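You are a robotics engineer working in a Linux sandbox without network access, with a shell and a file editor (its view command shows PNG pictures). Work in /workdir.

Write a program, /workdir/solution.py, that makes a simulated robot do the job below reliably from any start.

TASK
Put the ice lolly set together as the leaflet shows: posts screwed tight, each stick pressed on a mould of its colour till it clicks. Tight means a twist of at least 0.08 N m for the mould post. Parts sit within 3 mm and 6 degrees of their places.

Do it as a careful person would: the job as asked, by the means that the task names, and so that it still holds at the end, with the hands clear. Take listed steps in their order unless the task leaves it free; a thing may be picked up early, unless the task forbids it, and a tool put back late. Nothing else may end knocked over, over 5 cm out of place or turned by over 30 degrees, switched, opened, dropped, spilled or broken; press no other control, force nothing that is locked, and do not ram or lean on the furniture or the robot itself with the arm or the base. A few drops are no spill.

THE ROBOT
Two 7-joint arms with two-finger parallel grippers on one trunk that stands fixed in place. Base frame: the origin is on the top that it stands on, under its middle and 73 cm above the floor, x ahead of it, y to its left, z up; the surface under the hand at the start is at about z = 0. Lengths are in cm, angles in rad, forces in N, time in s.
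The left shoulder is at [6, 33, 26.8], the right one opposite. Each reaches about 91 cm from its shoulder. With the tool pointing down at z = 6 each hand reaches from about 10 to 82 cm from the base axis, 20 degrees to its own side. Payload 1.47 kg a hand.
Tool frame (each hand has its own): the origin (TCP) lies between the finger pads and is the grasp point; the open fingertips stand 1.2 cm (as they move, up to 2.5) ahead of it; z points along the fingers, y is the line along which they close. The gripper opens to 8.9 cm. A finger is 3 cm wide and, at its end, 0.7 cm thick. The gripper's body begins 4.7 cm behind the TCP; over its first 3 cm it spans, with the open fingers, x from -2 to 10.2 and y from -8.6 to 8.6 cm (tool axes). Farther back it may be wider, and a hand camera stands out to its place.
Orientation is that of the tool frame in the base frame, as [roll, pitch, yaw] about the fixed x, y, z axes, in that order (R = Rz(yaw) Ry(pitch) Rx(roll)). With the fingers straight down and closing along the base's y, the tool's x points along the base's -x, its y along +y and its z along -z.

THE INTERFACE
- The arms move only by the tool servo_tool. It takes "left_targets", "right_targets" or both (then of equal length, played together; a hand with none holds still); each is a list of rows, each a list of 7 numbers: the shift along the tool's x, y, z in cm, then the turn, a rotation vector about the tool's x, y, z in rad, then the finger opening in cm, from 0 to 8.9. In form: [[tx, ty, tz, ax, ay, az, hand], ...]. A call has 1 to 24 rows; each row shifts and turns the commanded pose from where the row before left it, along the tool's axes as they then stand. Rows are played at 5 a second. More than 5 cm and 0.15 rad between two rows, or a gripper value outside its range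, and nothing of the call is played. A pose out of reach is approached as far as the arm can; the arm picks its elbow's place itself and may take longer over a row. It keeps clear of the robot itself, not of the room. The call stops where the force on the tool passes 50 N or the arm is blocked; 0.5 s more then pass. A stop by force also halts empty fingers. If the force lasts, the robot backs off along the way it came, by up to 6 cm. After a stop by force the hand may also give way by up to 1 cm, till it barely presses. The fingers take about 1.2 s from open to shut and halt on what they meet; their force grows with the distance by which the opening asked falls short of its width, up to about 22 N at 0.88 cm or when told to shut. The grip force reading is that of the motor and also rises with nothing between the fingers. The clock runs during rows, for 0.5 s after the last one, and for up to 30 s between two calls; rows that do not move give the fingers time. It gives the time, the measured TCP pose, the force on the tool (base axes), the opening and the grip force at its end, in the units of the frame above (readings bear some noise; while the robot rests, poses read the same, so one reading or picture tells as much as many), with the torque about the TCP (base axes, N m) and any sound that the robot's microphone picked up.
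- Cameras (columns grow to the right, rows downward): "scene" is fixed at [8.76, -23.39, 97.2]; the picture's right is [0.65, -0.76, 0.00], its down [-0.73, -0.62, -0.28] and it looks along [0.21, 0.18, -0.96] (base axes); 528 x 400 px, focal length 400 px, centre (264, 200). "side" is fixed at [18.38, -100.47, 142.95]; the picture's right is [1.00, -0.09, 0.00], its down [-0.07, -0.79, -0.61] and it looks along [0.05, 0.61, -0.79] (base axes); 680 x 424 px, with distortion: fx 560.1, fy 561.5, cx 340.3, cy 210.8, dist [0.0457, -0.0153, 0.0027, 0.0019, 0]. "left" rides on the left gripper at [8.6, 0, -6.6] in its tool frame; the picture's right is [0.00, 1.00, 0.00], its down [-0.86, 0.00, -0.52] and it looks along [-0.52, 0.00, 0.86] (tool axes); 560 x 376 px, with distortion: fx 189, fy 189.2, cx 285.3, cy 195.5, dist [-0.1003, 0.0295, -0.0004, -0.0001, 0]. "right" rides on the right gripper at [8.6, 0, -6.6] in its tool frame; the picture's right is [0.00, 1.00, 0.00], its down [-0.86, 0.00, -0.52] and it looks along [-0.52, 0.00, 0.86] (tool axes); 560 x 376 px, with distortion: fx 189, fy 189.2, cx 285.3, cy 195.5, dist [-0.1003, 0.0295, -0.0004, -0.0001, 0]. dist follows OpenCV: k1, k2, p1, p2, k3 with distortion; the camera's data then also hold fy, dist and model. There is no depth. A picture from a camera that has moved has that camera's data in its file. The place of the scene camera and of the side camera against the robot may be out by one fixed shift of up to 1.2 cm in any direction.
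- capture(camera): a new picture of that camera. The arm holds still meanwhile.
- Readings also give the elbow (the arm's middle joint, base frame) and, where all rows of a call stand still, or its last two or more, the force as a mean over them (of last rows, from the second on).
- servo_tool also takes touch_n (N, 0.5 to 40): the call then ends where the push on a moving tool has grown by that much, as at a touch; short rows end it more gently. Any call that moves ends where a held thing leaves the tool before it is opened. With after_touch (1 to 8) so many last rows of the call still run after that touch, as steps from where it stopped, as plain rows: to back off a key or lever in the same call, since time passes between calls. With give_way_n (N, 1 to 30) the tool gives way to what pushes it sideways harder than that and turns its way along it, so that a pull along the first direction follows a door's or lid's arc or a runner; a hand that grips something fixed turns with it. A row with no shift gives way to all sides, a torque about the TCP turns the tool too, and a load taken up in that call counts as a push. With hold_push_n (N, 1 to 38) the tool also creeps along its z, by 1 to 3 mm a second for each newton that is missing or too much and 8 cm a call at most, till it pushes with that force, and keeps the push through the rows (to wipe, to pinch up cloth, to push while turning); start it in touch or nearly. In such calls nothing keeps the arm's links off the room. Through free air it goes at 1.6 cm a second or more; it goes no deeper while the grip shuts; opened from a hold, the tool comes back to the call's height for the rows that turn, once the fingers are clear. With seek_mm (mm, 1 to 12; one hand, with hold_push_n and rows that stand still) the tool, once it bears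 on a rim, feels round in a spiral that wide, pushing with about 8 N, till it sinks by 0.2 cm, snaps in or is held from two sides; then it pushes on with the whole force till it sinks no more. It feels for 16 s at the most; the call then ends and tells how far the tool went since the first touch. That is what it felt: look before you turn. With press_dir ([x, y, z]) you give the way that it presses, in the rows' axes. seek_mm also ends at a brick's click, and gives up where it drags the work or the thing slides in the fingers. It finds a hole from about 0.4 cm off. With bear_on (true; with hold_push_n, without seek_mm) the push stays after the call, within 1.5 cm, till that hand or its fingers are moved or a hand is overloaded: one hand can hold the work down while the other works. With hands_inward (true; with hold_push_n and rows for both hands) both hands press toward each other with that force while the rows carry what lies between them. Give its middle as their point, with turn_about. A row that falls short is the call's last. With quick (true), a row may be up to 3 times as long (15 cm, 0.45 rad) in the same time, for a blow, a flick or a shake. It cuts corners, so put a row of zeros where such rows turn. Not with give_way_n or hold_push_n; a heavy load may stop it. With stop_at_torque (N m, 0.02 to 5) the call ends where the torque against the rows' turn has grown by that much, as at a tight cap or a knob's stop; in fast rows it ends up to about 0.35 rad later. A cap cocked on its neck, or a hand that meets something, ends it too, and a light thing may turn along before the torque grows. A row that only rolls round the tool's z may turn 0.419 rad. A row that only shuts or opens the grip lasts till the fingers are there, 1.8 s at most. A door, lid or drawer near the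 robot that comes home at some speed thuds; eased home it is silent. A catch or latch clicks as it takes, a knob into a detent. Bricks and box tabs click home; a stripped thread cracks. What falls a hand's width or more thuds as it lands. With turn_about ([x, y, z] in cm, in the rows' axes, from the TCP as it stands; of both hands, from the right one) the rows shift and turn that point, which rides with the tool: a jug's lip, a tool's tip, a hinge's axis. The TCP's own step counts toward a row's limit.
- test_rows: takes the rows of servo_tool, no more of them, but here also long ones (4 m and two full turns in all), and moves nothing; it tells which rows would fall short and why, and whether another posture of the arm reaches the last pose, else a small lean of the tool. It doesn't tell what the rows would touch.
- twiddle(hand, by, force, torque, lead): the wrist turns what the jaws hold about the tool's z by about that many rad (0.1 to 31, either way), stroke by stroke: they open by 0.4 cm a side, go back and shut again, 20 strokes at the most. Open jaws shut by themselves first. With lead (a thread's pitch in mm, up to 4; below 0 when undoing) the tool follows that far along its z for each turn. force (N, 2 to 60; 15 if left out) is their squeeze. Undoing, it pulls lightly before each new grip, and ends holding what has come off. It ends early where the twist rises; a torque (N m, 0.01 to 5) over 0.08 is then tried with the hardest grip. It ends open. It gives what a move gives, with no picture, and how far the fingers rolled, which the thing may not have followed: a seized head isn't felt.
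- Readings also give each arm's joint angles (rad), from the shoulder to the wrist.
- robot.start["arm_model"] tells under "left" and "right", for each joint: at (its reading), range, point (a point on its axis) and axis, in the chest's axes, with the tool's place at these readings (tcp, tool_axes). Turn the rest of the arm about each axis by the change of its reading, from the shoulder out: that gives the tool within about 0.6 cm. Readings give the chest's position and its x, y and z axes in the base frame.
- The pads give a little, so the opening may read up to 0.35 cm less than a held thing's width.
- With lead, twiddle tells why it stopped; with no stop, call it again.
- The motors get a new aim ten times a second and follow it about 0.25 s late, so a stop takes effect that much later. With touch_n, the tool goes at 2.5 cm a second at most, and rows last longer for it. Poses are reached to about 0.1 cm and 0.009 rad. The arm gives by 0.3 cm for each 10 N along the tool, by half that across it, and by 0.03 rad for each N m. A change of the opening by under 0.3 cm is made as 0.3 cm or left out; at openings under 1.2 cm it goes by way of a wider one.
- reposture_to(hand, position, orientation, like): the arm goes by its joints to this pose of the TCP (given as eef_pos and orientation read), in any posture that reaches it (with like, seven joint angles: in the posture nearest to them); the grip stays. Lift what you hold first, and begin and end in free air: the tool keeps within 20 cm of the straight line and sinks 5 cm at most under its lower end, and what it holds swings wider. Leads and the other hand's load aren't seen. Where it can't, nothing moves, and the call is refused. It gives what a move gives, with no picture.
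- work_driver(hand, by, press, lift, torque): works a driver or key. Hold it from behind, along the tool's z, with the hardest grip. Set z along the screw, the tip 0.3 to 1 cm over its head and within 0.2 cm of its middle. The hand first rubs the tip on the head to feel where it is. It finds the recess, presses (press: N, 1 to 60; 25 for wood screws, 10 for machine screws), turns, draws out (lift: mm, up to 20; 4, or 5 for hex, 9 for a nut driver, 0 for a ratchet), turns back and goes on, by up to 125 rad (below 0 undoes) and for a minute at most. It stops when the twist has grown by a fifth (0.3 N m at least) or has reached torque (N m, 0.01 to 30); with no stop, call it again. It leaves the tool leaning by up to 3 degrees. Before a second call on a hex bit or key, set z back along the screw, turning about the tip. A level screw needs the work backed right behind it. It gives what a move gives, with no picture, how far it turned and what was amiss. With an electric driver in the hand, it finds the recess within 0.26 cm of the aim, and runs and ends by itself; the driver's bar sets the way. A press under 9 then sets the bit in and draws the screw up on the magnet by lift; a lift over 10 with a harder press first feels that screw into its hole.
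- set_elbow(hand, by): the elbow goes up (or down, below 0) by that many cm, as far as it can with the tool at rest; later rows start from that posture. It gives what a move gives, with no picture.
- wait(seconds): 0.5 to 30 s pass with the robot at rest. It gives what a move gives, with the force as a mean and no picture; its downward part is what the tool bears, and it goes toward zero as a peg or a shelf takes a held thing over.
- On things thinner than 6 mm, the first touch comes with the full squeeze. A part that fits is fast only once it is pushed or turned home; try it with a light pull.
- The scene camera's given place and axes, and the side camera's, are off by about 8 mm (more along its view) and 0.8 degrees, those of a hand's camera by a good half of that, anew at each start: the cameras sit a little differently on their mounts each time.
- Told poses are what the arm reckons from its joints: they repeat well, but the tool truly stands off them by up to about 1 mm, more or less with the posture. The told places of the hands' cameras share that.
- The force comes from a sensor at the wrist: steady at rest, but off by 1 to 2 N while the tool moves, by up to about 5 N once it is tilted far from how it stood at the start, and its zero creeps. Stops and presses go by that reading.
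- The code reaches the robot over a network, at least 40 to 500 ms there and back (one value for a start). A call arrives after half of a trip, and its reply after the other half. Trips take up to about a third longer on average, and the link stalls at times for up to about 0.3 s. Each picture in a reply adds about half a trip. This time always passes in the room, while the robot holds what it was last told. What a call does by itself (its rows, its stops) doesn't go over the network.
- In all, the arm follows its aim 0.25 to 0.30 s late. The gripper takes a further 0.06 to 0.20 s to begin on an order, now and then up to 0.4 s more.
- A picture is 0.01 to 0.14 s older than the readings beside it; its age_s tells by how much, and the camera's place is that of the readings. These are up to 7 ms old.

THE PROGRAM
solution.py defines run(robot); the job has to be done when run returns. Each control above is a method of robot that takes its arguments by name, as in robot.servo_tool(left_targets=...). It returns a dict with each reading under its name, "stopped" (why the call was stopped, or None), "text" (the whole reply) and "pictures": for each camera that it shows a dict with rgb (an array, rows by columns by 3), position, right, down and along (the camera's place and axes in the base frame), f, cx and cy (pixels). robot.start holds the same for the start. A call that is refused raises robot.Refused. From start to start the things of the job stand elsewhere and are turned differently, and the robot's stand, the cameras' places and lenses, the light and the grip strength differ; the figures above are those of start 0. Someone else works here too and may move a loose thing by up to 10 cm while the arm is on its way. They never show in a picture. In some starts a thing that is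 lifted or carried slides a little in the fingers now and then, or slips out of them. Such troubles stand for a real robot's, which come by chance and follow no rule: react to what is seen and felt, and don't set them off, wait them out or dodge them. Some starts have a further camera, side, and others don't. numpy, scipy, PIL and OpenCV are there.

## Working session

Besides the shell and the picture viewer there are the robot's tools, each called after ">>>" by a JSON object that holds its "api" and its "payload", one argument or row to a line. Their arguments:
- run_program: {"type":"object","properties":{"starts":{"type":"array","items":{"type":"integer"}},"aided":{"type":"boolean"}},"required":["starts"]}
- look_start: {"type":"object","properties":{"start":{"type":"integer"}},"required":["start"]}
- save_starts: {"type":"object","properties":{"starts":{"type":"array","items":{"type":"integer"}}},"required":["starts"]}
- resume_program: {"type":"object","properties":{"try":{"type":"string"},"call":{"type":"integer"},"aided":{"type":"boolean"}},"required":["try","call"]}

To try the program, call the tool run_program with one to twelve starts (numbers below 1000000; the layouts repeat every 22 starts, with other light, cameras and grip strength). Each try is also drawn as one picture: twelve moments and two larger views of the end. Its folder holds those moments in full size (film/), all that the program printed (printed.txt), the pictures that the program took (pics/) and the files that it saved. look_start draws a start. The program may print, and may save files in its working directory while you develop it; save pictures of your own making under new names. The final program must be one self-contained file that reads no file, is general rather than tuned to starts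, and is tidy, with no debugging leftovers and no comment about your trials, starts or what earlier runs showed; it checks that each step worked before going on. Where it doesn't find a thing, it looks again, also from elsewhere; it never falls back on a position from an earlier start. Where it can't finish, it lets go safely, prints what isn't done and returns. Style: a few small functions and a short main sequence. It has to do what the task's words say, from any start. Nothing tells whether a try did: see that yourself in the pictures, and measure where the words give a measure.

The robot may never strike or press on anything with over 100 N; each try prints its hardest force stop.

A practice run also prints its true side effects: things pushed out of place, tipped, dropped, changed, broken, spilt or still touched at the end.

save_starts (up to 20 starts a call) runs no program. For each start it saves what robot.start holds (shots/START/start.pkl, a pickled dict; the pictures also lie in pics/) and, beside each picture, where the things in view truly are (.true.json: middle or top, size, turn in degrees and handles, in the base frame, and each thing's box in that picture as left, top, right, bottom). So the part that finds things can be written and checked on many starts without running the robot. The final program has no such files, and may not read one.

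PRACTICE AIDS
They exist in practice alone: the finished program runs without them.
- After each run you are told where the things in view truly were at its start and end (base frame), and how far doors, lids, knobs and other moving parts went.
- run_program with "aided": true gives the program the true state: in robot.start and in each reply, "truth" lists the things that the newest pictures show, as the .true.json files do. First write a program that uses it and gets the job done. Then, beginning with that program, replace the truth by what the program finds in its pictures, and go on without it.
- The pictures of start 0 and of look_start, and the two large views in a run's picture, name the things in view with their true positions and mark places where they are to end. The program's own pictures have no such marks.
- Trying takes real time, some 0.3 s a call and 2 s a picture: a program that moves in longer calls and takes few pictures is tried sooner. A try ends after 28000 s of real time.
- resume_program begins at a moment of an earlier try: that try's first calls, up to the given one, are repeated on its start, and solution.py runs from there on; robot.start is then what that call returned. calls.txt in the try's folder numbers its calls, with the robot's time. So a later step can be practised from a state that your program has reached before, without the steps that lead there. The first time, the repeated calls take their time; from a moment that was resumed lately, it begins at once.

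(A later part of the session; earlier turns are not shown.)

```bash
cd /workdir && sed -n 420,860p solution.py
```

```text
def fit(parts, views, freedom, pivot=None, calibrate=None, reaches=(7, 4, 2.5, 2)):
    """Moves the parts as one, about pivot, till their outlines lie on the edges in the views.

    With calibrate (an arm), that arm's camera mount is fitted too. It returns the match."""
    pivot = pose(parts[0].middle) if pivot is None else pivot
    starts, mount = [inv(pivot) @ part.pose for part in parts], None if calibrate is None else calibrate.mount
    spread = np.r_[freedom, 0.5, [] if calibrate is None else [1, 1, 1, .015, .015, .015]]

    def misses(state, found):
        for part, start in zip(parts, starts):
            part.pose = pivot @ pose(state[:3], state[3:6]) @ start
        if calibrate is not None:
            calibrate.mount = mount + state[7:]
        return np.concatenate([[]] + [((view.project(apply(part.pose, points)) - pixels) * normals).sum(1) + state[6]
                                      for view, part, points, normals, pixels in found if len(points)])

    state = np.zeros(len(spread))
    for reach in reaches:
        found = [(view, part, *view.edges(part, reach)) for view in views for part in parts]
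        miss = misses(state, found)
        slope = np.transpose([misses(state + 1e-4 * nudge, found) - miss for nudge in np.eye(len(state))]) / 1e-4
        step = np.zeros(len(state))
        for scale in reach / np.array([1, 2, 3, 4, 4]):
            weighted = slope.T / (1 + ((miss + slope @ step) / scale) ** 2) ** 2
            step = -np.linalg.solve(weighted @ slope + np.diag(spread ** -2), weighted @ miss + state * spread ** -2)
        state = state + step
        misses(state, found)
    return match(parts, views)


@functools.cache
def probes(kind):
    """Points just inside a part, and points just outside it."""
    inside, outside = [], [[(x + dx, y, 0.4) for _, x, y in SLOTS for dx in (-1, 0, 1)]] if kind == 'deck' else []
    for piece in SHAPES[kind]:
        low, high = np.array(piece[0]), np.array(piece[-1])
        for level in np.linspace(high, low, int((high[0] - low[0]) / 1.5) + 1):
            for store, by in ((inside, -min(0.7, level[2])), (outside, 1.1)):
                corners = ring(level[0], *(level[1:3] + by), max(level[3] + by, 0), 2)
                store += [corners + share * (np.roll(corners, 1, axis=0) - corners)
                          for share in np.arange(0, 1, 4 / max(4, 2 * level[1]))]
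    return np.vstack(inside), np.vstack(outside)


def spots(like, views, allowed, count):
    """Where the views, laid over one another, look most like a part that rests like this one: scored guesses."""
    margin = 28

    @functools.cache
    def layer(height):
        points = np.c_[GRID.reshape(-1, 2), np.full(GRID.size // 2, height)]
        total, weight = 0, 0.3
        for view in views:
            pixels = view.project(points).reshape(GRID.shape)
            seen = sample(view.clear, pixels)
            total, weight = total + seen * sample(view.map(like.colour), pixels), weight + seen
        return np.pad(total / weight, margin)

    turns = np.arange(0, np.pi, np.pi / 36) if like.kind in ('base', 'deck') else np.arange(0, np.pi, np.pi / 12)
    poses = [upright((0, 0, 0), turn) @ like.pose for turn in turns]
    scores = np.zeros((len(poses), *GRID.shape[:2]), np.float32)
    for score, where in zip(scores, poses):
        for points, sign in zip(probes(like.kind), (1, -1)):
            points = apply(where, points)
            points = points[points[:, 2] >= like.rack + 0.2 * (like.rack > 0)]
            for x, y, z in np.round(points * [2, 2, 1] + [margin, margin, 0]).astype(int):
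                score += layer(z)[x:x + score.shape[0], y:y + score.shape[1]] * (sign / len(points))
    best = np.where(allowed, scores.max(0), -1)
    for _ in range(count):
        cell = np.unravel_index(best.argmax(), best.shape)
        where = pose((*GRID[cell], 0)) @ poses[scores[:, cell[0], cell[1]].argmax()]
        yield best[cell], Part(like.kind, like.colour, where, like.rack)
        best[norm(GRID - GRID[cell], axis=2) < 3] = -1


def nearest(views, part, count=5):
    """The closest views that have the part in them."""
    showing = [view for view in views if view.shows(view.project(part.middle[None]))[0]]
    return sorted(showing, key=lambda view: norm(view.eye[:3, 3] - part.middle))[:count]


# ------------------------------------------------------------------------------------ planning

FIXTURES = [Box(pose((0, 0, -50)), (300, 300, 50)),                                       # the table
            Box(pose((1, 0, 5.2)), (8.2, 3.5, 5.2)), Box(pose((-1, 0, 20)), (3, 3, 20))]  # the trunk
# The ways to vary a grip: a tilt of the tool in the plane of the pads, or a shift across the fingers.
VARIANTS = [(0, 0), (0, 0.8), (0, -0.8), *((way * tilt, 0) for tilt in np.radians([10, 20, 32, 45, 58, 75, 90])
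                                           for way in (1, -1))]


class Room:
    """Boxes that a hand has to keep clear of and that a camera cannot see through."""

    def __init__(self, boxes):
        frames, self.owners = inv([box.pose for box in boxes]), [box.owner for box in boxes]
        self.turns, self.shifts = frames[:, :3, :3].transpose(0, 2, 1), frames[:, None, :3, 3]
        self.halves = np.array([box.halves for box in boxes])[:, None]
        self.rounding = np.array([box.rounding for box in boxes])[:, None]

    def gaps(self, centres, radii=0):
        outside = np.maximum(np.abs(centres @ self.turns + self.shifts) - self.halves, 0)
        return (norm(outside, axis=2) - self.rounding).min(0) - radii

    def gap(self, balls):
        return self.gaps(balls[:, :3], balls[:, 3]).min()

    def hides(self, eye, points, part):
        """Which of the part's points lie behind something else, as seen from eye."""
        start = eye[None] @ self.turns + self.shifts
        way = (points - eye) @ self.turns + 1e-9
        middle, half = -start / way, (self.halves + self.rounding[..., None] * 0.9) / np.abs(way)
        enter, leave = (middle - half).max(2), (middle + half).min(2)
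        others = [owner is not part for owner in self.owners]
        return ((0 < enter) & (enter < np.minimum(leave, 0.995)))[others].any(0)


def holds_on(kind, stands):
    """Where the middle between the fingertips may be on a part, in its frame, with the width there and a cost."""
    lowest, across, along = GRIPS[kind]
    lowest = 0.15 if kind == 'deck' and not stands else lowest      # the base's rim may lie right under it
    count = 12 if kind == 'post' else 4
    straight = kind == 'deck' or (kind == 'post' and stands)
    for turn, (pitch, shift) in itertools.product(range(count), VARIANTS[:1] if straight else VARIANTS):
        width, heading = along if turn % 2 else across, 2 * np.pi * turn / count
        height = lowest + 1.5 * (np.cos(pitch) + abs(np.sin(pitch)))
        if width is not None:
            tips = tool_pose((0, 0, height), heading) @ pose(turn=(0, pitch, 0)) @ pose((shift, 0, 1.5))
            yield tips, width, abs(shift) + 0.5 * (width != across)
        if kind == 'post' and not stands and pitch == 0:        # by its two ends
            for way in (1, -1):
                yield upright((0, 0, 3.7), heading) @ pose(turn=(way * np.pi / 2, 0, 0)) @ pose((shift, 0, .8)), 7.4, 3


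def grasps(part):
    """Tool poses that would grip the part, each with the width between the pads and a cost."""
    floor = 0 if part.stands else part.points()[:, 2].min()
    for tips, width, cost in holds_on(part.kind, part.stands):
        tips = part.pose @ tips
        if tips[2, 2] < -0.5 and abs(tips[2, 1]) < 0.3:
            corner = apply(tips, [(x, y, 0) for x in (-1.5, 1.5) for y in (-width / 2, width / 2)])[:, 2].min()
            tool = raised(tips, max(0, floor + 0.15 - corner)) @ pose((0, 0, -tip_reach(width)))
            yield tool, width, cost + 2 * np.arccos(min(-tool[2, 2], 1))


def core(part):
    """Points along the part's axis."""
    return apply(part.pose, np.outer(np.linspace(0.5, SHAPES[part.kind][-1][-1][0] - 0.5, 8), UP))


def strain(arm, tool, opening, room):
    """The cost of a tool pose: small where there is room and the joints are far from their ends."""
    wrist = arm.wrist(tool)
    stretch, fold = norm(wrist + 6 * UP), arm.fold(tool)
    if tool[2, 2] > -0.5 or stretch > 70.5 or fold < 10.5 or norm(wrist[:2]) < 13.5:
        return np.inf
    gap, to_other_shoulder = room.gap(arm.balls(tool, opening)), norm(tool[:2, 3] - arm.shoulder[:2] * [1, -1])
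    excess = [0.4 - gap, stretch - 65, 13.5 - fold, abs(arm.polar(tool)[3]) - 2.4, 28 - to_other_shoulder]
    return np.maximum(excess, 0) @ [2, 0.3, 0.5, 3, 0.3] if gap > 0.05 else np.inf


# ------------------------------------------------------------------------------------ finding the parts

def lying(height, tilt, half_length):
    """The rests of a part on its side, its top to either end."""
    rest = pose((0, half_length, height), (np.pi / 2 + tilt, 0, 0))
    return [(rest, 0), (upright((0, 0, 0), np.pi) @ rest, 0)]


# The ways in which a loose part may rest, each with the top of the rack that it then stands in.
RESTS = {'deck': [(pose((0, 0, height)), 0) for height in (2, 1, 0)], 'post': [(pose(), 0), *lying(.95, 0, 3.7)],
         'mould': [(pose((0, 0, .6)), 3.0), (pose(), 0), *lying(.7, -.1, 4.2)],
         'stick': [(pose((0, 0, .8)), 5.8), *lying(2.75, .23, 5.0)]}
# How a part that is let go of at its seat may stick there, seen from the seat.
CAUGHT = {'post': [pose((0, 0, .4)), *(upright((0, 0, .6), yaw) @ pose(turn=(.4, 0, 0)) for yaw in range(6))],
          'deck': [pose()], 'mould': [pose()], 'stick': [pose((0, 0, height)) for height in (0, 1.1, 2.2, 3.3)]}
SEEN = 0.3      # the least match of a part that is really there


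def grade(parts, views, freedom, **options):
    """Fits the parts, and tells how surely they are there: a wrong guess is faint along a part of its outline."""
    quality = fit(parts, views, freedom, **options)
    return quality + 2 * match(parts, views, 0.5) if quality > SEEN else -np.inf


def screen(views, parts):
    """Tells the views which parts may hide others."""
    boxes = FIXTURES[1:] + [box for part in parts for box in part.boxes()]
    for view in views:
        view.room = Room(boxes + view.carried)


class Bench:
    """What is known of the table, and how the arms get about over it."""

    def __init__(self, robot):
        self.robot = robot
        self.arms = self.left, self.right = Arm(robot, 'left'), Arm(robot, 'right')
        self.base, self.deck = Part('base', 'blue'), Part('deck', 'white')
        coloured = [Part(kind, colour) for kind in ('mould', 'stick') for colour, _, _ in SLOTS]
        self.parts = [self.base, self.deck, *coloured, Part('post', 'grey'), Part('post', 'grey')]
        self.centre, self.leaflet_foot, self.furniture, self.neighbour = None, None, [], []
        self.sights = []            # the views of the set since it was last touched
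        self.pending = None         # the part last taken up and the seat that it was meant for
        self.surveyed = self.steadying = False

    def other(self, arm):
        return self.right if arm is self.left else self.left

    @property
    def deck_astray(self):
        return bool(self.pending) and self.pending[0] is self.deck and not self.deck.placed

    def built(self):
        return [part for part in self.parts if part.placed]

    def loose(self, kind):
        return [part for part in self.parts if part.kind == kind and not part.placed]

    def seats(self, part):
        """The part's free places, turned in each way that it may sit there, in the base's frame."""
        places = {'post': [(STUD_X, 0), (-STUD_X, 0)], 'deck': [(0, 0)]}.get(part.kind)
        places = places or [(x, y) for colour, x, y in SLOTS if colour == part.colour]
        taken = [apply(inv(self.base.pose), p.position)[:2] for p in self.built() if p.kind == part.kind]
        turns = 6 if part.kind == 'post' else 2
        return [upright((*place, SEAT_HEIGHTS[part.kind]), 2 * np.pi * turn / turns)
                for place in places if all(norm(other - place) > 2 for other in taken) for turn in range(turns)]

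    def found(self):
        return [part for part in self.parts if part.pose is not None]

    def obstacles(self, arm, without=(), own_column=True):
        other = self.other(arm)
        boxes = FIXTURES + self.furniture + self.neighbour
        boxes += [box for part in self.found() if part not in without for box in part.boxes()]
        boxes.append(Box(pose(other.shoulder * [1, 1, .5]), (0, 0, 16), 4.8))
        if self.leaflet_foot is not None:
            boxes.append(Box(pose(self.leaflet_foot, (0, 0.66, 0)) @ pose((5, 0, 17)), (5, 24, 17)))
        if own_column:
            boxes.append(Box(pose(arm.shoulder * [1, 1, .5]), (0, 0, 16), 7))
        if self.steadying and arm is self.right:
            boxes += [Box(pose(ball[:3]), (0, 0, 0), ball[3] - 0.3) for ball in other.balls()]
        return boxes

    def room(self, arm, *without, own_column=True):
        return Room(self.obstacles(arm, without, own_column))

    def clearings(self, part):
        """The emptiest spots of the table."""
        room, spots = Room(self.obstacles(self.right, [part])[1:]), []
        cells = [self.centre * [1, 1, 0] + (x, y, 0) for x in range(-24, 7, 2) for y in range(-26, 27, 2)]
        cells = [cell for cell in cells if all(norm((cell - arm.shoulder)[:2]) > 25 for arm in self.arms)]
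        for gap, *cell in sorted(np.c_[room.gaps(np.array(cells)), cells].tolist(), reverse=True):
            if gap > 4.5 and all(norm(np.subtract(cell, spot)) > 7 for spot in spots):
                spots.append(cell)
        return spots[:4]

    def travel(self, arm, goal):
        """Goes up, across and down to the goal, as low as leaves room for the hand and its load."""
        room, tried = self.room(arm, arm.load, own_column=False), []
        cargo = np.zeros((0, 3)) if arm.load is None else apply(arm.held, np.vstack(PIECES[arm.load.kind]))
        for height in np.arange(min(arm.aim[2, 3], goal[2, 3], 39), 40, 1.5):
            ends = [raised(end, max(0, height - end[2, 3])) for end in (arm.aim, goal)]
            way = arm.route(ends, 2.5)[len(arm.route(ends[:1], 2.5)) - 1:]
            gap = min(room.gap(np.vstack([arm.balls(p), np.c_[apply(p, cargo), np.zeros(len(cargo))]])) for p in way)
            tried.append((min(gap, 0.9) - 0.005 * height, ends))
            if gap > 0.9:
                break
        stops = [arm.aim, *max(tried, key=lambda entry: entry[0])[1], goal]
        arm.move(*[b for a, b in zip(stops, stops[1:]) if not np.allclose(a, b)] or [goal])

    def park(self, arm):
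        try:
            if not arm.parked:
                self.travel(arm, arm.parking())
        except Trouble:         # a folded arm cannot rise on the spot, but can on its way out
            arm.move(arm.parking())
        if abs(arm.joints[2]) > 0.3:
            arm.settle(arm.parking())

    def make_way(self, arm):
        if not self.steadying:
            self.park(self.other(arm))

    def look(self, arm, where=None):
        if where is not None:
            self.travel(arm, where)
        if arm.load:
            arm.load.pose = arm.pose @ arm.held
        hands = arm.balls(arm.pose, min(arm.width, 8.9))[:-2]
        if self.steadying:
            hands = np.vstack([hands, self.other(arm).balls()])
        view = View(arm, self.robot.capture(camera=arm.side)['pictures'][arm.side], hands)
        screen([view], self.found())
        return view

    def survey(self):
        """Looks the table over and finds all parts; from the second time on, it looks from more places."""
        views, stations = [], [(33, 38), (23, 30), (42, 30)] if self.surveyed else [(33, 38)]
        self.surveyed = True
        for arm, ys in ((self.left, (22, 2)), (self.right, (-48, -22))):
            self.make_way(arm)
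            arm.opening = 8.9
            views += [self.look(arm, tool_pose((x, y, z), 0)) for y in ys for x, z in stations]
        if self.centre is None:
            views += self.calibrate(views)
        self.find_all(views)

    def calibrate(self, views):
        """Finds the deck, and learns each camera's mount and colour cast from close views of it."""
        for arm in self.arms:
            arm.mount = np.zeros(6)
            arm.white[:] = 1.6 * np.median([np.median(view.rgb[:200]) for view in views if view.arm is arm])
        deck, close = self.deck, []
        by_arm = {arm: [view for view in views if view.arm is arm] for arm in self.arms}
        guesses = [guess for _, guess in spots(Part('deck', 'white', *RESTS['deck'][0]), views, True, 5)]
        deck.pose = max(guesses, key=lambda guess: sum(fit([guess], own, RESTING) for own in by_arm.values())).pose
        self.furniture = [Box(deck.pose @ pose((x, 0, -1)), (1, 5, 1)) for x in (-7.8, 7.8)]        # the deck's rest
        self.furniture.append(Box(deck.pose @ pose((0, 0, -1.7)), (7.8, .6, .3)))
        self.leaflet_foot = deck.position * [1, 1, 0] + [7.5, 0, 0]
        for arm in self.arms[::-1]:
            self.make_way(arm)
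            fit([deck], by_arm[arm], RESTING)
            own = [self.look(arm, where) for where in self.round_deck(arm)]
            if fit([deck], own, RESTING * [1, 1, .1, 1, 1, 1], calibrate=arm, reaches=(14, 9, 6, 3, 2, 2)) < 0.45:
                raise Trouble('the deck is not found')
            line = apply(deck.pose, [(x, 0, 0.4) for x in np.linspace(-8, 8, 30)])
            arm.white = np.median(np.vstack([sample(view.rgb, view.project(line)[None])[0] for view in own]), 0)
            close += own
        self.centre = deck.position
        return close

    def round_deck(self, arm):
        azimuth = arm.polar(self.deck.pose @ DOWNWARD)[1]
        for roll, side, height in ((-1.6, 0, 15), (0, 4, 17), (1.6, 0, 15), (0.4, -6, 13)):
            spot = apply(upright(self.deck.position, azimuth + roll), (-3, side, height))
            radius, *rest = arm.polar(tool_pose(spot, azimuth + roll))
            yield arm.from_polar(min(radius, 66), *rest)

    def find_all(self, views):
        if self.deck_astray:        # it may hide the base
            screen(views, [])
            self.find([self.deck], views, [])
        known = self.find_set(views)
        for _, group in itertools.groupby([part for part in self.parts if not part.placed], str):
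            group = list(group)
            screen(views, known)
            self.find(group, views, known)
            known += group
        for kind in ('mould', 'stick'):
            self.note_rack([part for part in self.loose(kind) if part.rack])
        for part in self.parts:     # the leaflet leans behind the deck, and behind whatever has rolled up to it
            if not part.stands:
                self.leaflet_foot[0] = np.clip(part.points()[:, 0].max() + 2, self.leaflet_foot[0], self.centre[0] + 13)
        if not self.neighbour:      # someone else's things stand to the left of the moulds
            edge = max(part.position[1] for part in self.loose('mould')) + 14
            self.neighbour = [Box(pose((40, edge + 30, 10)), (40, 30, 10))]
        self.sights = []

    def vacant(self, known, depth):
        """The cells of the grid that are in front of the leaflet and not taken by a known part."""
        allowed = (abs(GRID[..., 1] - self.centre[1]) < 50) & (GRID[..., 0] < self.centre[0] + depth)
        allowed &= norm(abs(GRID - [6, 0]) - [0, 33], axis=2) > 8.5         # the feet of the arms
        for part in known:
            if part is not self.base:
                local = (GRID - part.middle[:2]) @ part.pose[:2, :2] if part is self.deck else GRID - part.middle[:2]
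                allowed &= (abs(local) > ((12, 6) if part is self.deck else 2.2)).any(2)
        return allowed

    def guesses(self, group, views, known):
        """Where these like parts may be: as before, or anywhere; after a mishap also on their side or in a seat."""
        kind, colour = group[0].kind, group[0].colour
        yield from ((0.6, Part(kind, colour, part.pose, part.rack)) for part in group if part.pose is not None)
        for rest in RESTS[kind] if self.pending else RESTS[kind][:1]:
            like = Part(kind, colour, *rest)
            allowed = self.vacant(known, 5 if like.stands and kind != 'post' else 10)
            for score, guess in spots(like, views, allowed, 10 if self.pending else 4):
                in_tray = (abs(apply(inv(self.base.pose), guess.middle)[:2]) < (11, 5.3)).all()
                yield score, Part(kind, colour, raised(guess.pose, 0.4 * in_tray), guess.rack)
        if self.pending and self.pending[0] in group:
            yield from ((0.6, Part(kind, colour, self.base.pose @ self.pending[1] @ rest)) for rest in CAUGHT[kind])

    def find(self, group, views, known):
        ranked, askew = [], self.deck_astray and self.deck in group
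        for score, guess in self.guesses(group, views, known):
            freedom = LOOSE if askew or not guess.stands else RESTING
            score += grade([guess], nearest(views, guess), freedom, reaches=(9, 5, 3, 2) if askew else (5, 3, 2))
            ranked += [(score, guess)] if score > -np.inf else []
        for part in group:
            if not ranked:
                raise Trouble(f'a {part} is not found')
            best = max(ranked, key=lambda entry: entry[0])[1]
            part.pose, part.rack = best.pose, best.rack
            ranked = [entry for entry in ranked if norm((entry[1].middle - best.middle)[:2]) > 3.5]

    def note_rack(self, parts):
        """Parts in one rack are turned alike; the rack round each of them is in the way from now on."""
        yaw = np.angle(sum(np.exp(2j * yaw_of(part.pose)) for part in parts)) / 2
        for part in parts:
            part.pose = upright(part.position, yaw)
            self.furniture.append(Box(upright((*part.position[:2], part.rack / 2), yaw), (3.4, 2.4, part.rack / 2)))

    def find_set(self, views):
        """Finds what is built so far, which may have been moved as a whole, and returns its parts."""
        built, top = self.built(), self.deck if self.deck.placed else self.base
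        rest = pose((0, 0, SEAT_HEIGHTS['deck'] if self.deck.placed else 0))
        facing, ranked = np.pi / 2 if top.pose is None else yaw_of(top.pose), []

        def put(where):
            for part in built:
                part.pose = part.pose if part is top else where @ inv(top.pose) @ part.pose
            top.pose = where
            screen(views, built + [self.deck])

        guesses = [guess.pose for _, guess in spots(Part(top.kind, top.colour, rest), views, self.vacant([], 6.5), 3)]
        for guess in [top.pose] * (top.pose is not None) + guesses:
            put(upright(guess[:3, 3], facing + wrap(2 * (yaw_of(guess) - facing)) / 2))
            ranked.append((grade(built, nearest(views, top) or views, RESTING), top.pose))
        score, where = max(ranked, key=lambda entry: entry[0])
        put(where)
        if score == -np.inf:
            raise Trouble(f'the {top} is not found')
        return built

    def track(self, view):
        """Follows what is built so far in a new view, in doubt also from higher up. Tells whether it stayed put."""
        built, before = self.built(), self.base.pose
        fit(built, [view], RESTING, reaches=(12, 7, 4, 2.5, 2))
        if match(built, [view], 1 / 3) < (0.07 if self.deck.placed else 0.25):
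            self.find_set([view, self.look(view.arm, raised(view.arm.aim, 14))])
        screen([view], self.found())
        stayed = drift(before, self.base.pose) < 0.7
        self.sights = [view] + (self.sights[:2] if stayed else [])
        fit(built, self.sights, RESTING, reaches=(3, 2))
        return stayed


# ------------------------------------------------------------------------------------ the job

# From how high above its seat a part is lowered, to where, with what push, and below which height it is in.
ENTRIES = {'post': (2.0, -0.2, 6, 0.74), 'deck': (2.0, -0.4, 3.5, 0.45), 'mould': (6.8, -0.5, 3.5, 0.9),
```

```bash
cd /workdir && sed -n 860,1277p solution.py
```

```text
ENTRIES = {'post': (2.0, -0.2, 6, 0.74), 'deck': (2.0, -0.4, 3.5, 0.45), 'mould': (6.8, -0.5, 3.5, 0.9),
           'stick': (6.4, 4.3, 3.5, 4.9)}
STUD_TOP = 1.03     # how far above its seat a post is that stands on the top of its stud
PECKS = [(radius * np.cos(angle), radius * np.sin(angle))
         for radius, count in ((0, 1), (0.24, 6), (0.45, 12)) for angle in 2 * np.pi * np.arange(count) / count]
# Tool poses, in the base's frame, that rest both open fingertips on the deck's left end; the flattest come first.
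DECK_HOLDS = [upright((10.15 + 2 * turn, 0, 7.4), turn) @ tool_pose((0, 0, 0), 0, (0, lean, 0))
              @ pose((-1.5, 0, -tip_reach(8.9))) for lean in (0.9, 0.72, 0.55) for turn in (0, -0.28)]


def stroke(rest, confirming):
    """For a post with this angle of its thread left: how far to turn it, how far to push and the turn of a row."""
    if rest > 2.8:
        return rest - 2.7, 0.35, 0.4
    if rest > 0.3:      # the push keeps the light base from turning along
        return rest + 0.6, 0.7, 0.1
    return 0.25 if confirming else 1, 0.9, 0.1


class Job(Bench):
    lost = True         # whether the table has to be looked over before going on
    turned = 0.0        # how far the post in hand is screwed on

    def hands(self):
        return [self.right] if self.steadying else self.arms

    def options(self, part, start, goals):
        """The ways to take the part from start to one of the goals, the easiest first."""
        ghost, found = Part(part.kind, part.colour, start), []
        for arm in self.hands():
            room, around = self.room(arm, part), self.room(arm, part, self.base)    # the tray's floor will be felt
            covered = part.kind == 'post' and not ghost.stands and around.gaps(core(ghost) + 1.3 * UP).min() < 0.6
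            for pick, width, cost in [] if covered else grasps(ghost):
                cost += strain(arm, pick, width + 1.4, around) + 0.3 * arm.parked
                if cost < np.inf and not ghost.stands and around.gap(arm.balls(raised(pick, 1.5), width + 1.4)) < 0:
                    continue
                for goal in goals if cost < np.inf else []:
                    place = goal @ inv(start) @ pick
                    (reach, _, _, roll, _, _), source = arm.polar(place), arm.polar(pick)
                    total = cost + strain(arm, place, width + 1.0, room) + 0.1 * abs(roll - source[3])
                    way = norm((goal - start)[:2, 3])
                    total += 2 * (way > 1) + (0.02 * (reach + source[0]) + 0.3 * way) * (part.kind == 'post')
                    found += [(total, arm, pick, width, place, goal)] if total < np.inf else []
        return [option[1:] for option in sorted(found, key=lambda option: option[0])]

    def plan(self, part, goals):
        """The easiest way that the arm can follow: the arm, the grip, its width and the goal."""
        refused = []
        for arm, pick, width, place, goal in self.options(part, part.pose, goals):
            if len(refused) > 150 or any(pick is other for other in refused):
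                continue
            self.make_way(arm)
            if abs(arm.joints[2]) > 0.8:
                arm.shift_elbow(20)
            if not arm.can_follow([raised(pick, 8), pick]):
                refused.append(pick)
            elif not arm.can_follow([raised(pick, 8), raised(place, 7), place]):
                refused.append(place)
            else:
                return arm, pick, width, goal
        return None

    def approach(self, part, goals):
        """Brings a hand over the part and looks, anew if the part is not quite where it was thought."""
        for _ in range(4):
            if not (plan := self.plan(part, goals)):
                break
            arm, pick, width, goal = plan
            arm.opening, before = width + 1.4, part.pose
            freedom = ROUND if part.kind == 'post' and part.stands else RESTING
            if fit([part], [self.look(arm, raised(pick, 8))], freedom) < SEEN:
                break
            if drift(before, part.pose) < 1:
                return arm, part.pose @ inv(before) @ pick, width, goal
        raise Trouble(f'the {part} cannot be taken where it was')

    def pinch(self, arm, part, width):
        """Shuts the fingers on the part, which centres it between them."""
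        arm.grip(0)
        if abs(arm.width - width) > 0.4:
            raise Trouble(f'the {part} is not in the fingers')
        aside = apply(inv(arm.pose) @ part.pose, (0, 0, max(GRIPS[part.kind][0], 0)))[1]
        part.pose = pose(-aside * arm.pose[:3, 1]) @ part.pose

    def pinch_across(self, arm, post, width):
        """Centres the post at right angles to the grip that follows, if there is room for that."""
        pick, room = arm.aim, self.room(arm, post)
        sweeps = [[pick @ pose(turn=(0, 0, way * np.pi * k / 8)) for k in range(1, 5)] for way in (1, -1)]
        cost, sweep = min(((sum(strain(arm, at, width + 1.4, room) for at in sweep), sweep) for sweep in sweeps),
                          key=lambda entry: entry[0])
        if cost < np.inf:
            arm.play(sweep + sweep[-1:])
            self.pinch(arm, post, width)
            arm.grip(width + 1.4)
            arm.play(sweep[-2::-1] + [pick, pick])

    def take(self, part, goals):
        """Grips the part, and returns the arm and the goal that it has chosen, in the base's frame."""
        arm, pick, width, goal = self.approach(part, goals)
        leeway = 0 if part.stands else 0.6          # beside a lying part the fingertips go down till they touch
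        arm.move(raised(pick, 4))
        if arm.lower(4 + leeway, 4, 0.5 - leeway / 2) and arm.pose[2, 3] > pick[2, 3] + leeway + 0.1:
            raise Trouble(f'the fingers met something on the way to the {part}')
        if part.kind == 'post' and part.stands:
            self.pinch_across(arm, part, width)
        self.pinch(arm, part, width)
        arm.load, arm.grasp, arm.source, arm.held = part, arm.width, part.pose, inv(arm.pose) @ part.pose
        self.pending, part.rack = (part, inv(self.base.pose) @ goal), 0
        return arm, self.pending[1]

    def offset(self, arm, seat):
        """Where the held part is, seen from its seat."""
        return (inv(self.base.pose @ seat) @ arm.pose @ arm.held)[:3, 3]

    def entered(self, arm):
        part, seat = self.pending
        offset = self.offset(arm, seat)
        return norm(offset[:2]) < 0.7 and offset[2] < ENTRIES[part.kind][-1]

    def regard(self, arm, view):
        """Sees whether the held part has slid in the fingers."""
        part, before = arm.load, arm.load.pose
        freedom = [.15, .15, 1, .02, .02, .005] if part is self.deck else [.03, .03, 1, .005, .005, .005]
        quality = fit([part], [view], np.array(freedom), pivot=pose(arm.pose[:3, 3]), reaches=(12, 7, 4, 2.5, 2))
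        if quality > SEEN and (part is self.deck or drift(before, part.pose) > 0.38):
            arm.held = inv(arm.pose) @ part.pose

    def line_up(self, arm, seat, height):
        """Carries the held part to this height over its seat, checking both by sight."""
        if arm.load is self.deck:       # it will hide the base
            self.track(self.look(arm, raised(arm.aim, 9)))
        for _ in range(3):
            view = self.look(arm, raised(self.base.pose @ seat @ inv(arm.held), height + 1))
            self.regard(arm, view)
            if arm.load is self.deck or self.track(view):
                return arm.move(raised(self.base.pose @ seat @ inv(arm.held), height))
        raise Trouble('the set does not stay put')

    def enter(self, arm, seat):
        """Lowers the held part into its seat; where it meets a rim, it is lifted and tried at the spots round about."""
        part = arm.load
        height, depth, push, _ = ENTRIES[part.kind]
        self.turned = self.left.clicks = self.right.clicks = 0
        self.line_up(arm, seat, height)
        level = rim = STUD_TOP
        for x, y in PECKS:
            if x or y:
                height = level + 0.35
                arm.play([raised(arm.aim, 0.35), *[pose((x, y, height)) @ self.base.pose @ seat @ inv(arm.held)] * 2])
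            arm.lower(height - depth, push, max(0.12, (height - depth) / 17))
            level = self.offset(arm, seat)[2]
            rim = max(rim, level)
            if part.kind == 'post' and level < rim - 0.06 and not self.entered(arm):    # on the stud's chamfer
                arm.seek(2)
            if self.entered(arm):
                return
        if part.kind == 'post':         # it may have slid and caught the thread, and would then drag the base along
            arm.load = None
        raise Trouble(f'the {part} does not go into its place')

    def put_down(self, arm, where, height):
        part = arm.load
        self.travel(arm, raised(where @ inv(arm.held), height))
        arm.lower(height + 0.5, 3, height / 15)
        part.pose = where
        self.let_go(arm)

    def let_go(self, arm):
        arm.load = None
        arm.servo([arm.pose])
        arm.grip(min(8.9, arm.width + 1.1))
        arm.move(raised(arm.aim, 7), slack=3)

    def finish(self, arm, part, seat):
        """Lets go and looks. A post's twist and a stick's click have told already; the rest must be seen in place."""
        part.pose, part.placed, self.sights = self.base.pose @ seat, True, []
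        self.let_go(arm)
        view = self.look(arm)
        self.track(view)
        if part.kind in ('deck', 'mould') and match([part], [view]) < 0.2:
            part.placed = False
            raise Trouble(f'the {part} does not sit in its place')

    def clear_of_shoulder(self, arm):
        """The least move of the base, within the room it has, that spares both arms a pose folded too tightly."""
        rim = ring(1.9, *SHAPES['base'][0][-1][1:], 2)
        rim = np.vstack([rim + share * (np.roll(rim, 1, axis=0) - rim) for share in np.arange(0, 1, 0.1)])
        room = self.room(arm, self.base, own_column=False)

        def cost(move):
            where = pose((*move[:2], 0)) @ self.base.pose @ upright((0, 0, 0), move[2])
            studs = apply(where, [(STUD_X, 0, 0), (-STUD_X, 0, 0)]) - arm.shoulder
            excess = [20.5 - norm(studs[:, :2], axis=1).min(), 14 - self.left.fold(where @ DECK_HOLDS[0]),
                      -room.gaps(apply(where, rim), 0.8).min()]
            return np.maximum(excess, 0) @ [4, 0.7, 8] + norm(move * [1, 1, 8])

        moves = np.array(list(itertools.product(np.arange(0, 4.1, .5), range(-2, 3), np.arange(-.3, .31, .05))))
        moves = moves[abs(moves[:, 2]) < 0.1 * norm(moves[:, :2], axis=1) + 0.01]      # it turns only as it slides
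        *shift, turn = min(moves, key=cost)
        return pose((*shift, 0)) @ self.base.pose @ upright((0, 0, 0), turn)

    def slide_base(self):
        """Where the base lies too near a shoulder, two fingertips on it draw it out a little."""
        arm = min(self.arms, key=lambda arm: norm(self.base.position - arm.shoulder))
        for _ in range(3):
            goal, room = self.clear_of_shoulder(arm), self.room(arm, self.base)
            if drift(self.base.pose, goal) < 1.2:
                return
            holds = [tool_pose((x, -2.5, 0.5), -np.pi / 2, (lean, 0, 0)) @ pose((-1.5, 0, -tip_reach(8.9)))
                     for x in (0, 3, -3) for lean in (0.1, 0.2, 0.3)]
            hold = min(holds, key=lambda h: sum(strain(arm, at @ h, 8.9, room) for at in (self.base.pose, goal)))
            self.make_way(arm)
            arm.opening = 8.9
            self.travel(arm, raised(self.base.pose @ hold, 1.5))
            if not arm.lower(2.5, 4):
                raise Trouble('the base is not felt where it was')
            arm.play(arm.route([goal @ inv(self.base.pose) @ raised(arm.aim, -0.1)], 0.4))
            self.base.pose = goal
            self.track(self.look(arm, raised(arm.aim, 12)))

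    def screw(self, arm, post):
        """Turns the post home, stroke by stroke, till the twist stops the hand, and then pulls it up once more."""
        (radius, azimuth, *_), height, room = arm.polar(arm.pose), arm.aim[2, 3], self.room(arm, post)
        height += self.turned * THREAD_PITCH / (2 * np.pi)

        def at(roll, push=0.0):
            return arm.from_polar(radius, azimuth, height - push - self.turned * THREAD_PITCH / (2 * np.pi), roll)

        def rolls(end, step):
            start = arm.polar(arm.aim)[3]
            return np.linspace(start, end, int(abs(end - start) / step) + 2)[1:]

        span, stops = 0.6, 0
        while span < 1.95 and all(strain(arm, at(side * (span + 0.2)), 3, room) < 9 for side in (1, -1)):
            span += 0.2
        for _ in range(int(16 / span) + 6):
            start, rest = arm.polar(arm.aim)[3], THREAD_ANGLE - self.turned
            confirming = arm.stopped and rest <= 0.3
            turn, push, step = stroke(rest, confirming)
            end = min(max(start - turn, -span), start)
            arm.play([at(start, push)] * 2)
            arm.play([at(roll, push) for roll in rolls(end, step)], stop_at_torque=0.14)
            stops += bool(arm.stopped)
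            now = arm.polar(arm.pose)[3]
            self.turned += start - now
            if confirming or (stops >= 2 and self.turned > THREAD_ANGLE / 2):
                return
            if now < 0.6 - span or self.turned > THREAD_ANGLE + 0.5:
                arm.play([at(now)])
                arm.grip(2.9)
                arm.play([at(roll) for roll in rolls(span, 0.41)])
                arm.grip(0)
                if abs(arm.width - GRIPS['post'][1]) > 0.4:
                    break
        raise Trouble(f'the {post} does not come tight')

    def steady(self):
        """Rests the left fingertips on the deck's end, which would tip when a stick is pressed."""
        arm = self.left
        holds = sorted((self.base.pose @ hold for hold in DECK_HOLDS), key=lambda hold: max(0, 12.5 - arm.fold(hold)))
        radius, azimuth, *_ = arm.polar(holds[0])
        self.make_way(arm)
        arm.opening, ready = 8.9, arm.from_polar(max(radius - 6, 30), azimuth + 0.35, 28, 1.6)
        self.travel(arm, ready)
        arm.settle(ready)
        for hold in holds:
            if self.room(arm, self.deck).gap(arm.balls(hold)) > 0 and arm.can_follow([raised(hold, 8), hold]):
                self.travel(arm, raised(hold, 1.2))
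                if not arm.lower(2, 3) or abs(arm.pose[2, 3] - hold[2, 3]) > 0.5:
                    raise Trouble('the deck is not felt where it was')
                arm.play([raised(arm.aim, -0.3)] * 2)
                self.steadying, self.sights = True, []
                return
        raise Trouble('the left hand cannot steady the deck')

    def press(self, arm, stick, seat):
        """Pushes the stick down, harder and harder, till it has clicked."""
        arm.lower(max(self.offset(arm, seat)[2], 0) + 0.9, 12, 0.25)
        if not (self.left.clicks or self.right.clicks):     # its plug may stand on the mould's rim
            arm.seek(4)
        while not (self.left.clicks or self.right.clicks):
            if arm.push > 42 or (inv(self.base.pose @ seat) @ arm.aim @ arm.held)[2, 3] < -2.5:
                raise Trouble(f'the {stick} does not click')
            arm.play([raised(arm.aim, -0.2)] * 2)

    def places(self, part):
        return [self.base.pose @ seat for seat in self.seats(part)]

    def roll_out(self, post):
        """Rolls a post that lies where no grip can reach it toward the open, under the shut fingertips."""
        line, across, around = core(post), np.cross(post.pose[:3, 2], UP), Room(self.obstacles(self.right, [post])[1:])
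        way = max(across, -across, key=lambda way: np.minimum(around.gaps(line + 1.5 * way + UP), 4).mean())
        ways, rooms = [], {arm: self.room(arm, post) for arm in self.arms}
        for arm, point, ahead, turn in itertools.product(self.arms, line[1:6], (-1, -.4, .2, .8), (0, np.pi)):
            start = tool_pose(point + ahead * way + (0.9 + tip_reach(0)) * UP, np.arctan2(way[1], way[0]) + turn)
            end = pose((3.4 - 2 * ahead) * way) @ start
            cost = sum(strain(arm, at, 0, rooms[arm]) for at in (start, end)) + 0.02 * arm.polar(start)[0]
            ways.append((cost + ahead + 0.1 * norm(point - line[3]), arm, start, end))
        cost, arm, start, end = min(ways, key=lambda entry: entry[0])
        if cost == np.inf:
            raise Trouble(f'no hand can get at the {post}')
        self.make_way(arm)
        arm.opening = 0
        self.travel(arm, raised(start, 3))
        if arm.lower(3.6, 3, 0.25):
            arm.play([raised(arm.aim, -0.25)] * 2)
            arm.play(arm.route([end @ inv(start) @ arm.aim], 0.3))
        self.survey()

    def relay(self, part):
        """Sets the part down on a clear spot from where it can go on: upright if a hand can, else on its side."""
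        goals, spots = self.places(part), self.clearings(part)
        for rest in [rest for rest, rack in RESTS[part.kind] if not rack and part is not self.deck][:-1]:
            rests = [upright(spot, yaw) @ rest for spot in spots for yaw in np.arange(8) * np.pi / 4]
            goals = [where for where in rests if self.options(part, where, goals)]
            if self.plan(part, goals):
                arm, goal = self.take(part, goals)
                return self.put_down(arm, self.base.pose @ goal, 2)
        if part.stands or part.kind != 'post':
            raise Trouble(f'no hand can take the {part} to its place')
        self.roll_out(part)

    def next_part(self, kind):
        """Of the parts that a hand can take to a seat: one half in, a fallen one, or the nearest to a shoulder."""
        def effort(part):
            begun = min(norm((part.position - place[:3, 3])[:2]) for place in self.places(part)) < 1
            reach = min(norm((part.position - arm.shoulder)[:2]) for arm in self.arms)
            return not begun, part.stands, -part.position[1] if kind == 'post' else reach

        for _ in range(6):
            parts = sorted(self.loose(kind), key=effort)
            for part in parts if kind != 'post' or parts[0].stands else []:     # a post is screwed on from above
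                if (kind != 'post' or part.stands) and self.plan(part, self.places(part)):
                    return part
            self.relay(parts[0])
        raise Trouble(f'no hand can take a {kind} to its place')

    def mount(self, kind):
        """Puts one more part of this kind into its place."""
        if kind == 'stick' and not self.steadying:
            self.steady()
        part = self.next_part(kind)
        arm, seat = self.take(part, self.places(part))
        if not self.entered(arm):
            self.enter(arm, seat)
        arm.load = None
        if kind == 'post':
            self.screw(arm, part)
        if kind == 'stick':
            self.press(arm, part, seat)
        self.finish(arm, part, seat)

    def crooked(self, limit):
        """Looks the whole set over, and returns each stick that is turned by over the limit, with its proper pose."""
        arm = min(self.arms, key=lambda arm: abs(norm((self.base.position - arm.shoulder)[:2]) - 40))
        self.make_way(arm)
        views, found = [self.look(arm, where) for where in self.round_deck(arm)], []
        self.track(views[-1])
        fit(self.parts, views, RESTING, calibrate=arm, reaches=(4, 3, 2))
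        for stick in [part for part in self.parts if part.kind == 'stick']:
            fit([stick], views, RESTING)
            turn = wrap(2 * (yaw_of(stick.pose) - yaw_of(self.base.pose))) / 2
            if abs(turn) > limit:
                found.append((stick, stick.pose @ upright((0, 0, 0), -turn)))
        return found

    def straighten(self):
        """A click shakes the other moulds; any that has turned in its slot is turned back by its stick."""
        self.withdraw()
        for limit in (0.05, 0.07, 0.09):
            if not (crooked := self.crooked(limit)):
                return
            for stick, proper in crooked:
                arm, seat = self.take(stick, [proper])
                arm.play([self.base.pose @ seat @ inv(arm.held)] * 3)
                self.finish(arm, stick, seat)
        raise Trouble('a mould stays turned in its slot')

    def withdraw(self):
        """Puts back what is held and takes both hands out of the way."""
        for arm in self.arms[::-1]:
            arm.read(self.robot.wait(seconds=1))
            if arm.holds and not self.entered(arm):
                self.put_down(arm, arm.source, 6.5)
            elif arm.pose[2, 3] < 21:
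                self.let_go(arm)
            arm.load = None
            self.park(arm)
        self.steadying = False

    def attempt(self, step, *arguments):
        """Does the step; after a mishap it looks the table over afresh and tries again."""
        for _ in range(5):
            try:
                if self.lost:
                    self.withdraw()
                    self.survey()
                    self.lost = False
                return step(*arguments)
            except (Trouble, self.robot.Refused) as trouble:
                self.lost, why = True, trouble
        raise Trouble(why)


def run(robot):
    job = Job(robot)
    try:
        job.attempt(job.slide_base)
        for kind in ('post', 'deck', 'mould', 'stick'):
            while job.loose(kind):
                job.attempt(job.mount, kind)
        job.attempt(job.straighten)
    except Trouble as why:
        print(f'Stopped, as {why}.', *(f'A {part} is not in place.' for part in job.parts if not part.placed))
    try:
        job.withdraw()
    except (Trouble, robot.Refused) as why:
        print(f'The hands are not parked, as {why}.')
```

```bash
cd /workdir && cat > dev/ends.py <<'EOF'
import sys, glob, cv2, numpy as np
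tiles = []
for d in sorted(sum([glob.glob(f'runs/{r}_start*') for r in sys.argv[2:]], [])):
    img = cv2.imread(sorted(glob.glob(d + '/film/11_*.png'))[-1])
    h, w = img.shape[:2]
    f = img.astype(np.float32)
    b, g, r = f[..., 0], f[..., 1], f[..., 2]
    tot = b + g + r + 30
    purple = ((r - g) / tot > 0.06) & ((b - g) / tot > 0.06)
    purple[:int(h * .25)] = 0
    score = cv2.blur(purple.astype(np.float32), (25, 25))
    y, x = np.unravel_index(score.argmax(), score.shape)
    x0, y0 = int(np.clip(x - 110, 0, w - 180)), int(np.clip(y - 85, 0, h - 140))
    t = cv2.resize(img[y0:y0 + 140, x0:x0 + 180], None, fx=2.4, fy=2.4, interpolation=cv2.INTER_CUBIC)
    t = np.clip(t.astype(np.float32) * (200 / np.percentile(t, 98)), 0, 255).astype(np.uint8)
    cv2.putText(t, d.split('start')[1], (6, 22), 0, 0.7, (255, 255, 255), 2)
    tiles.append(t)
while len(tiles) % 3: tiles.append(np.zeros_like(tiles[0]))
cv2.imwrite(sys.argv[1], np.vstack([np.hstack(tiles[i:i + 3]) for i in range(0, len(tiles), 3)]))
EOF
python dev/ends.py dev/ends_073.png 073
```

```text
(no output)
```

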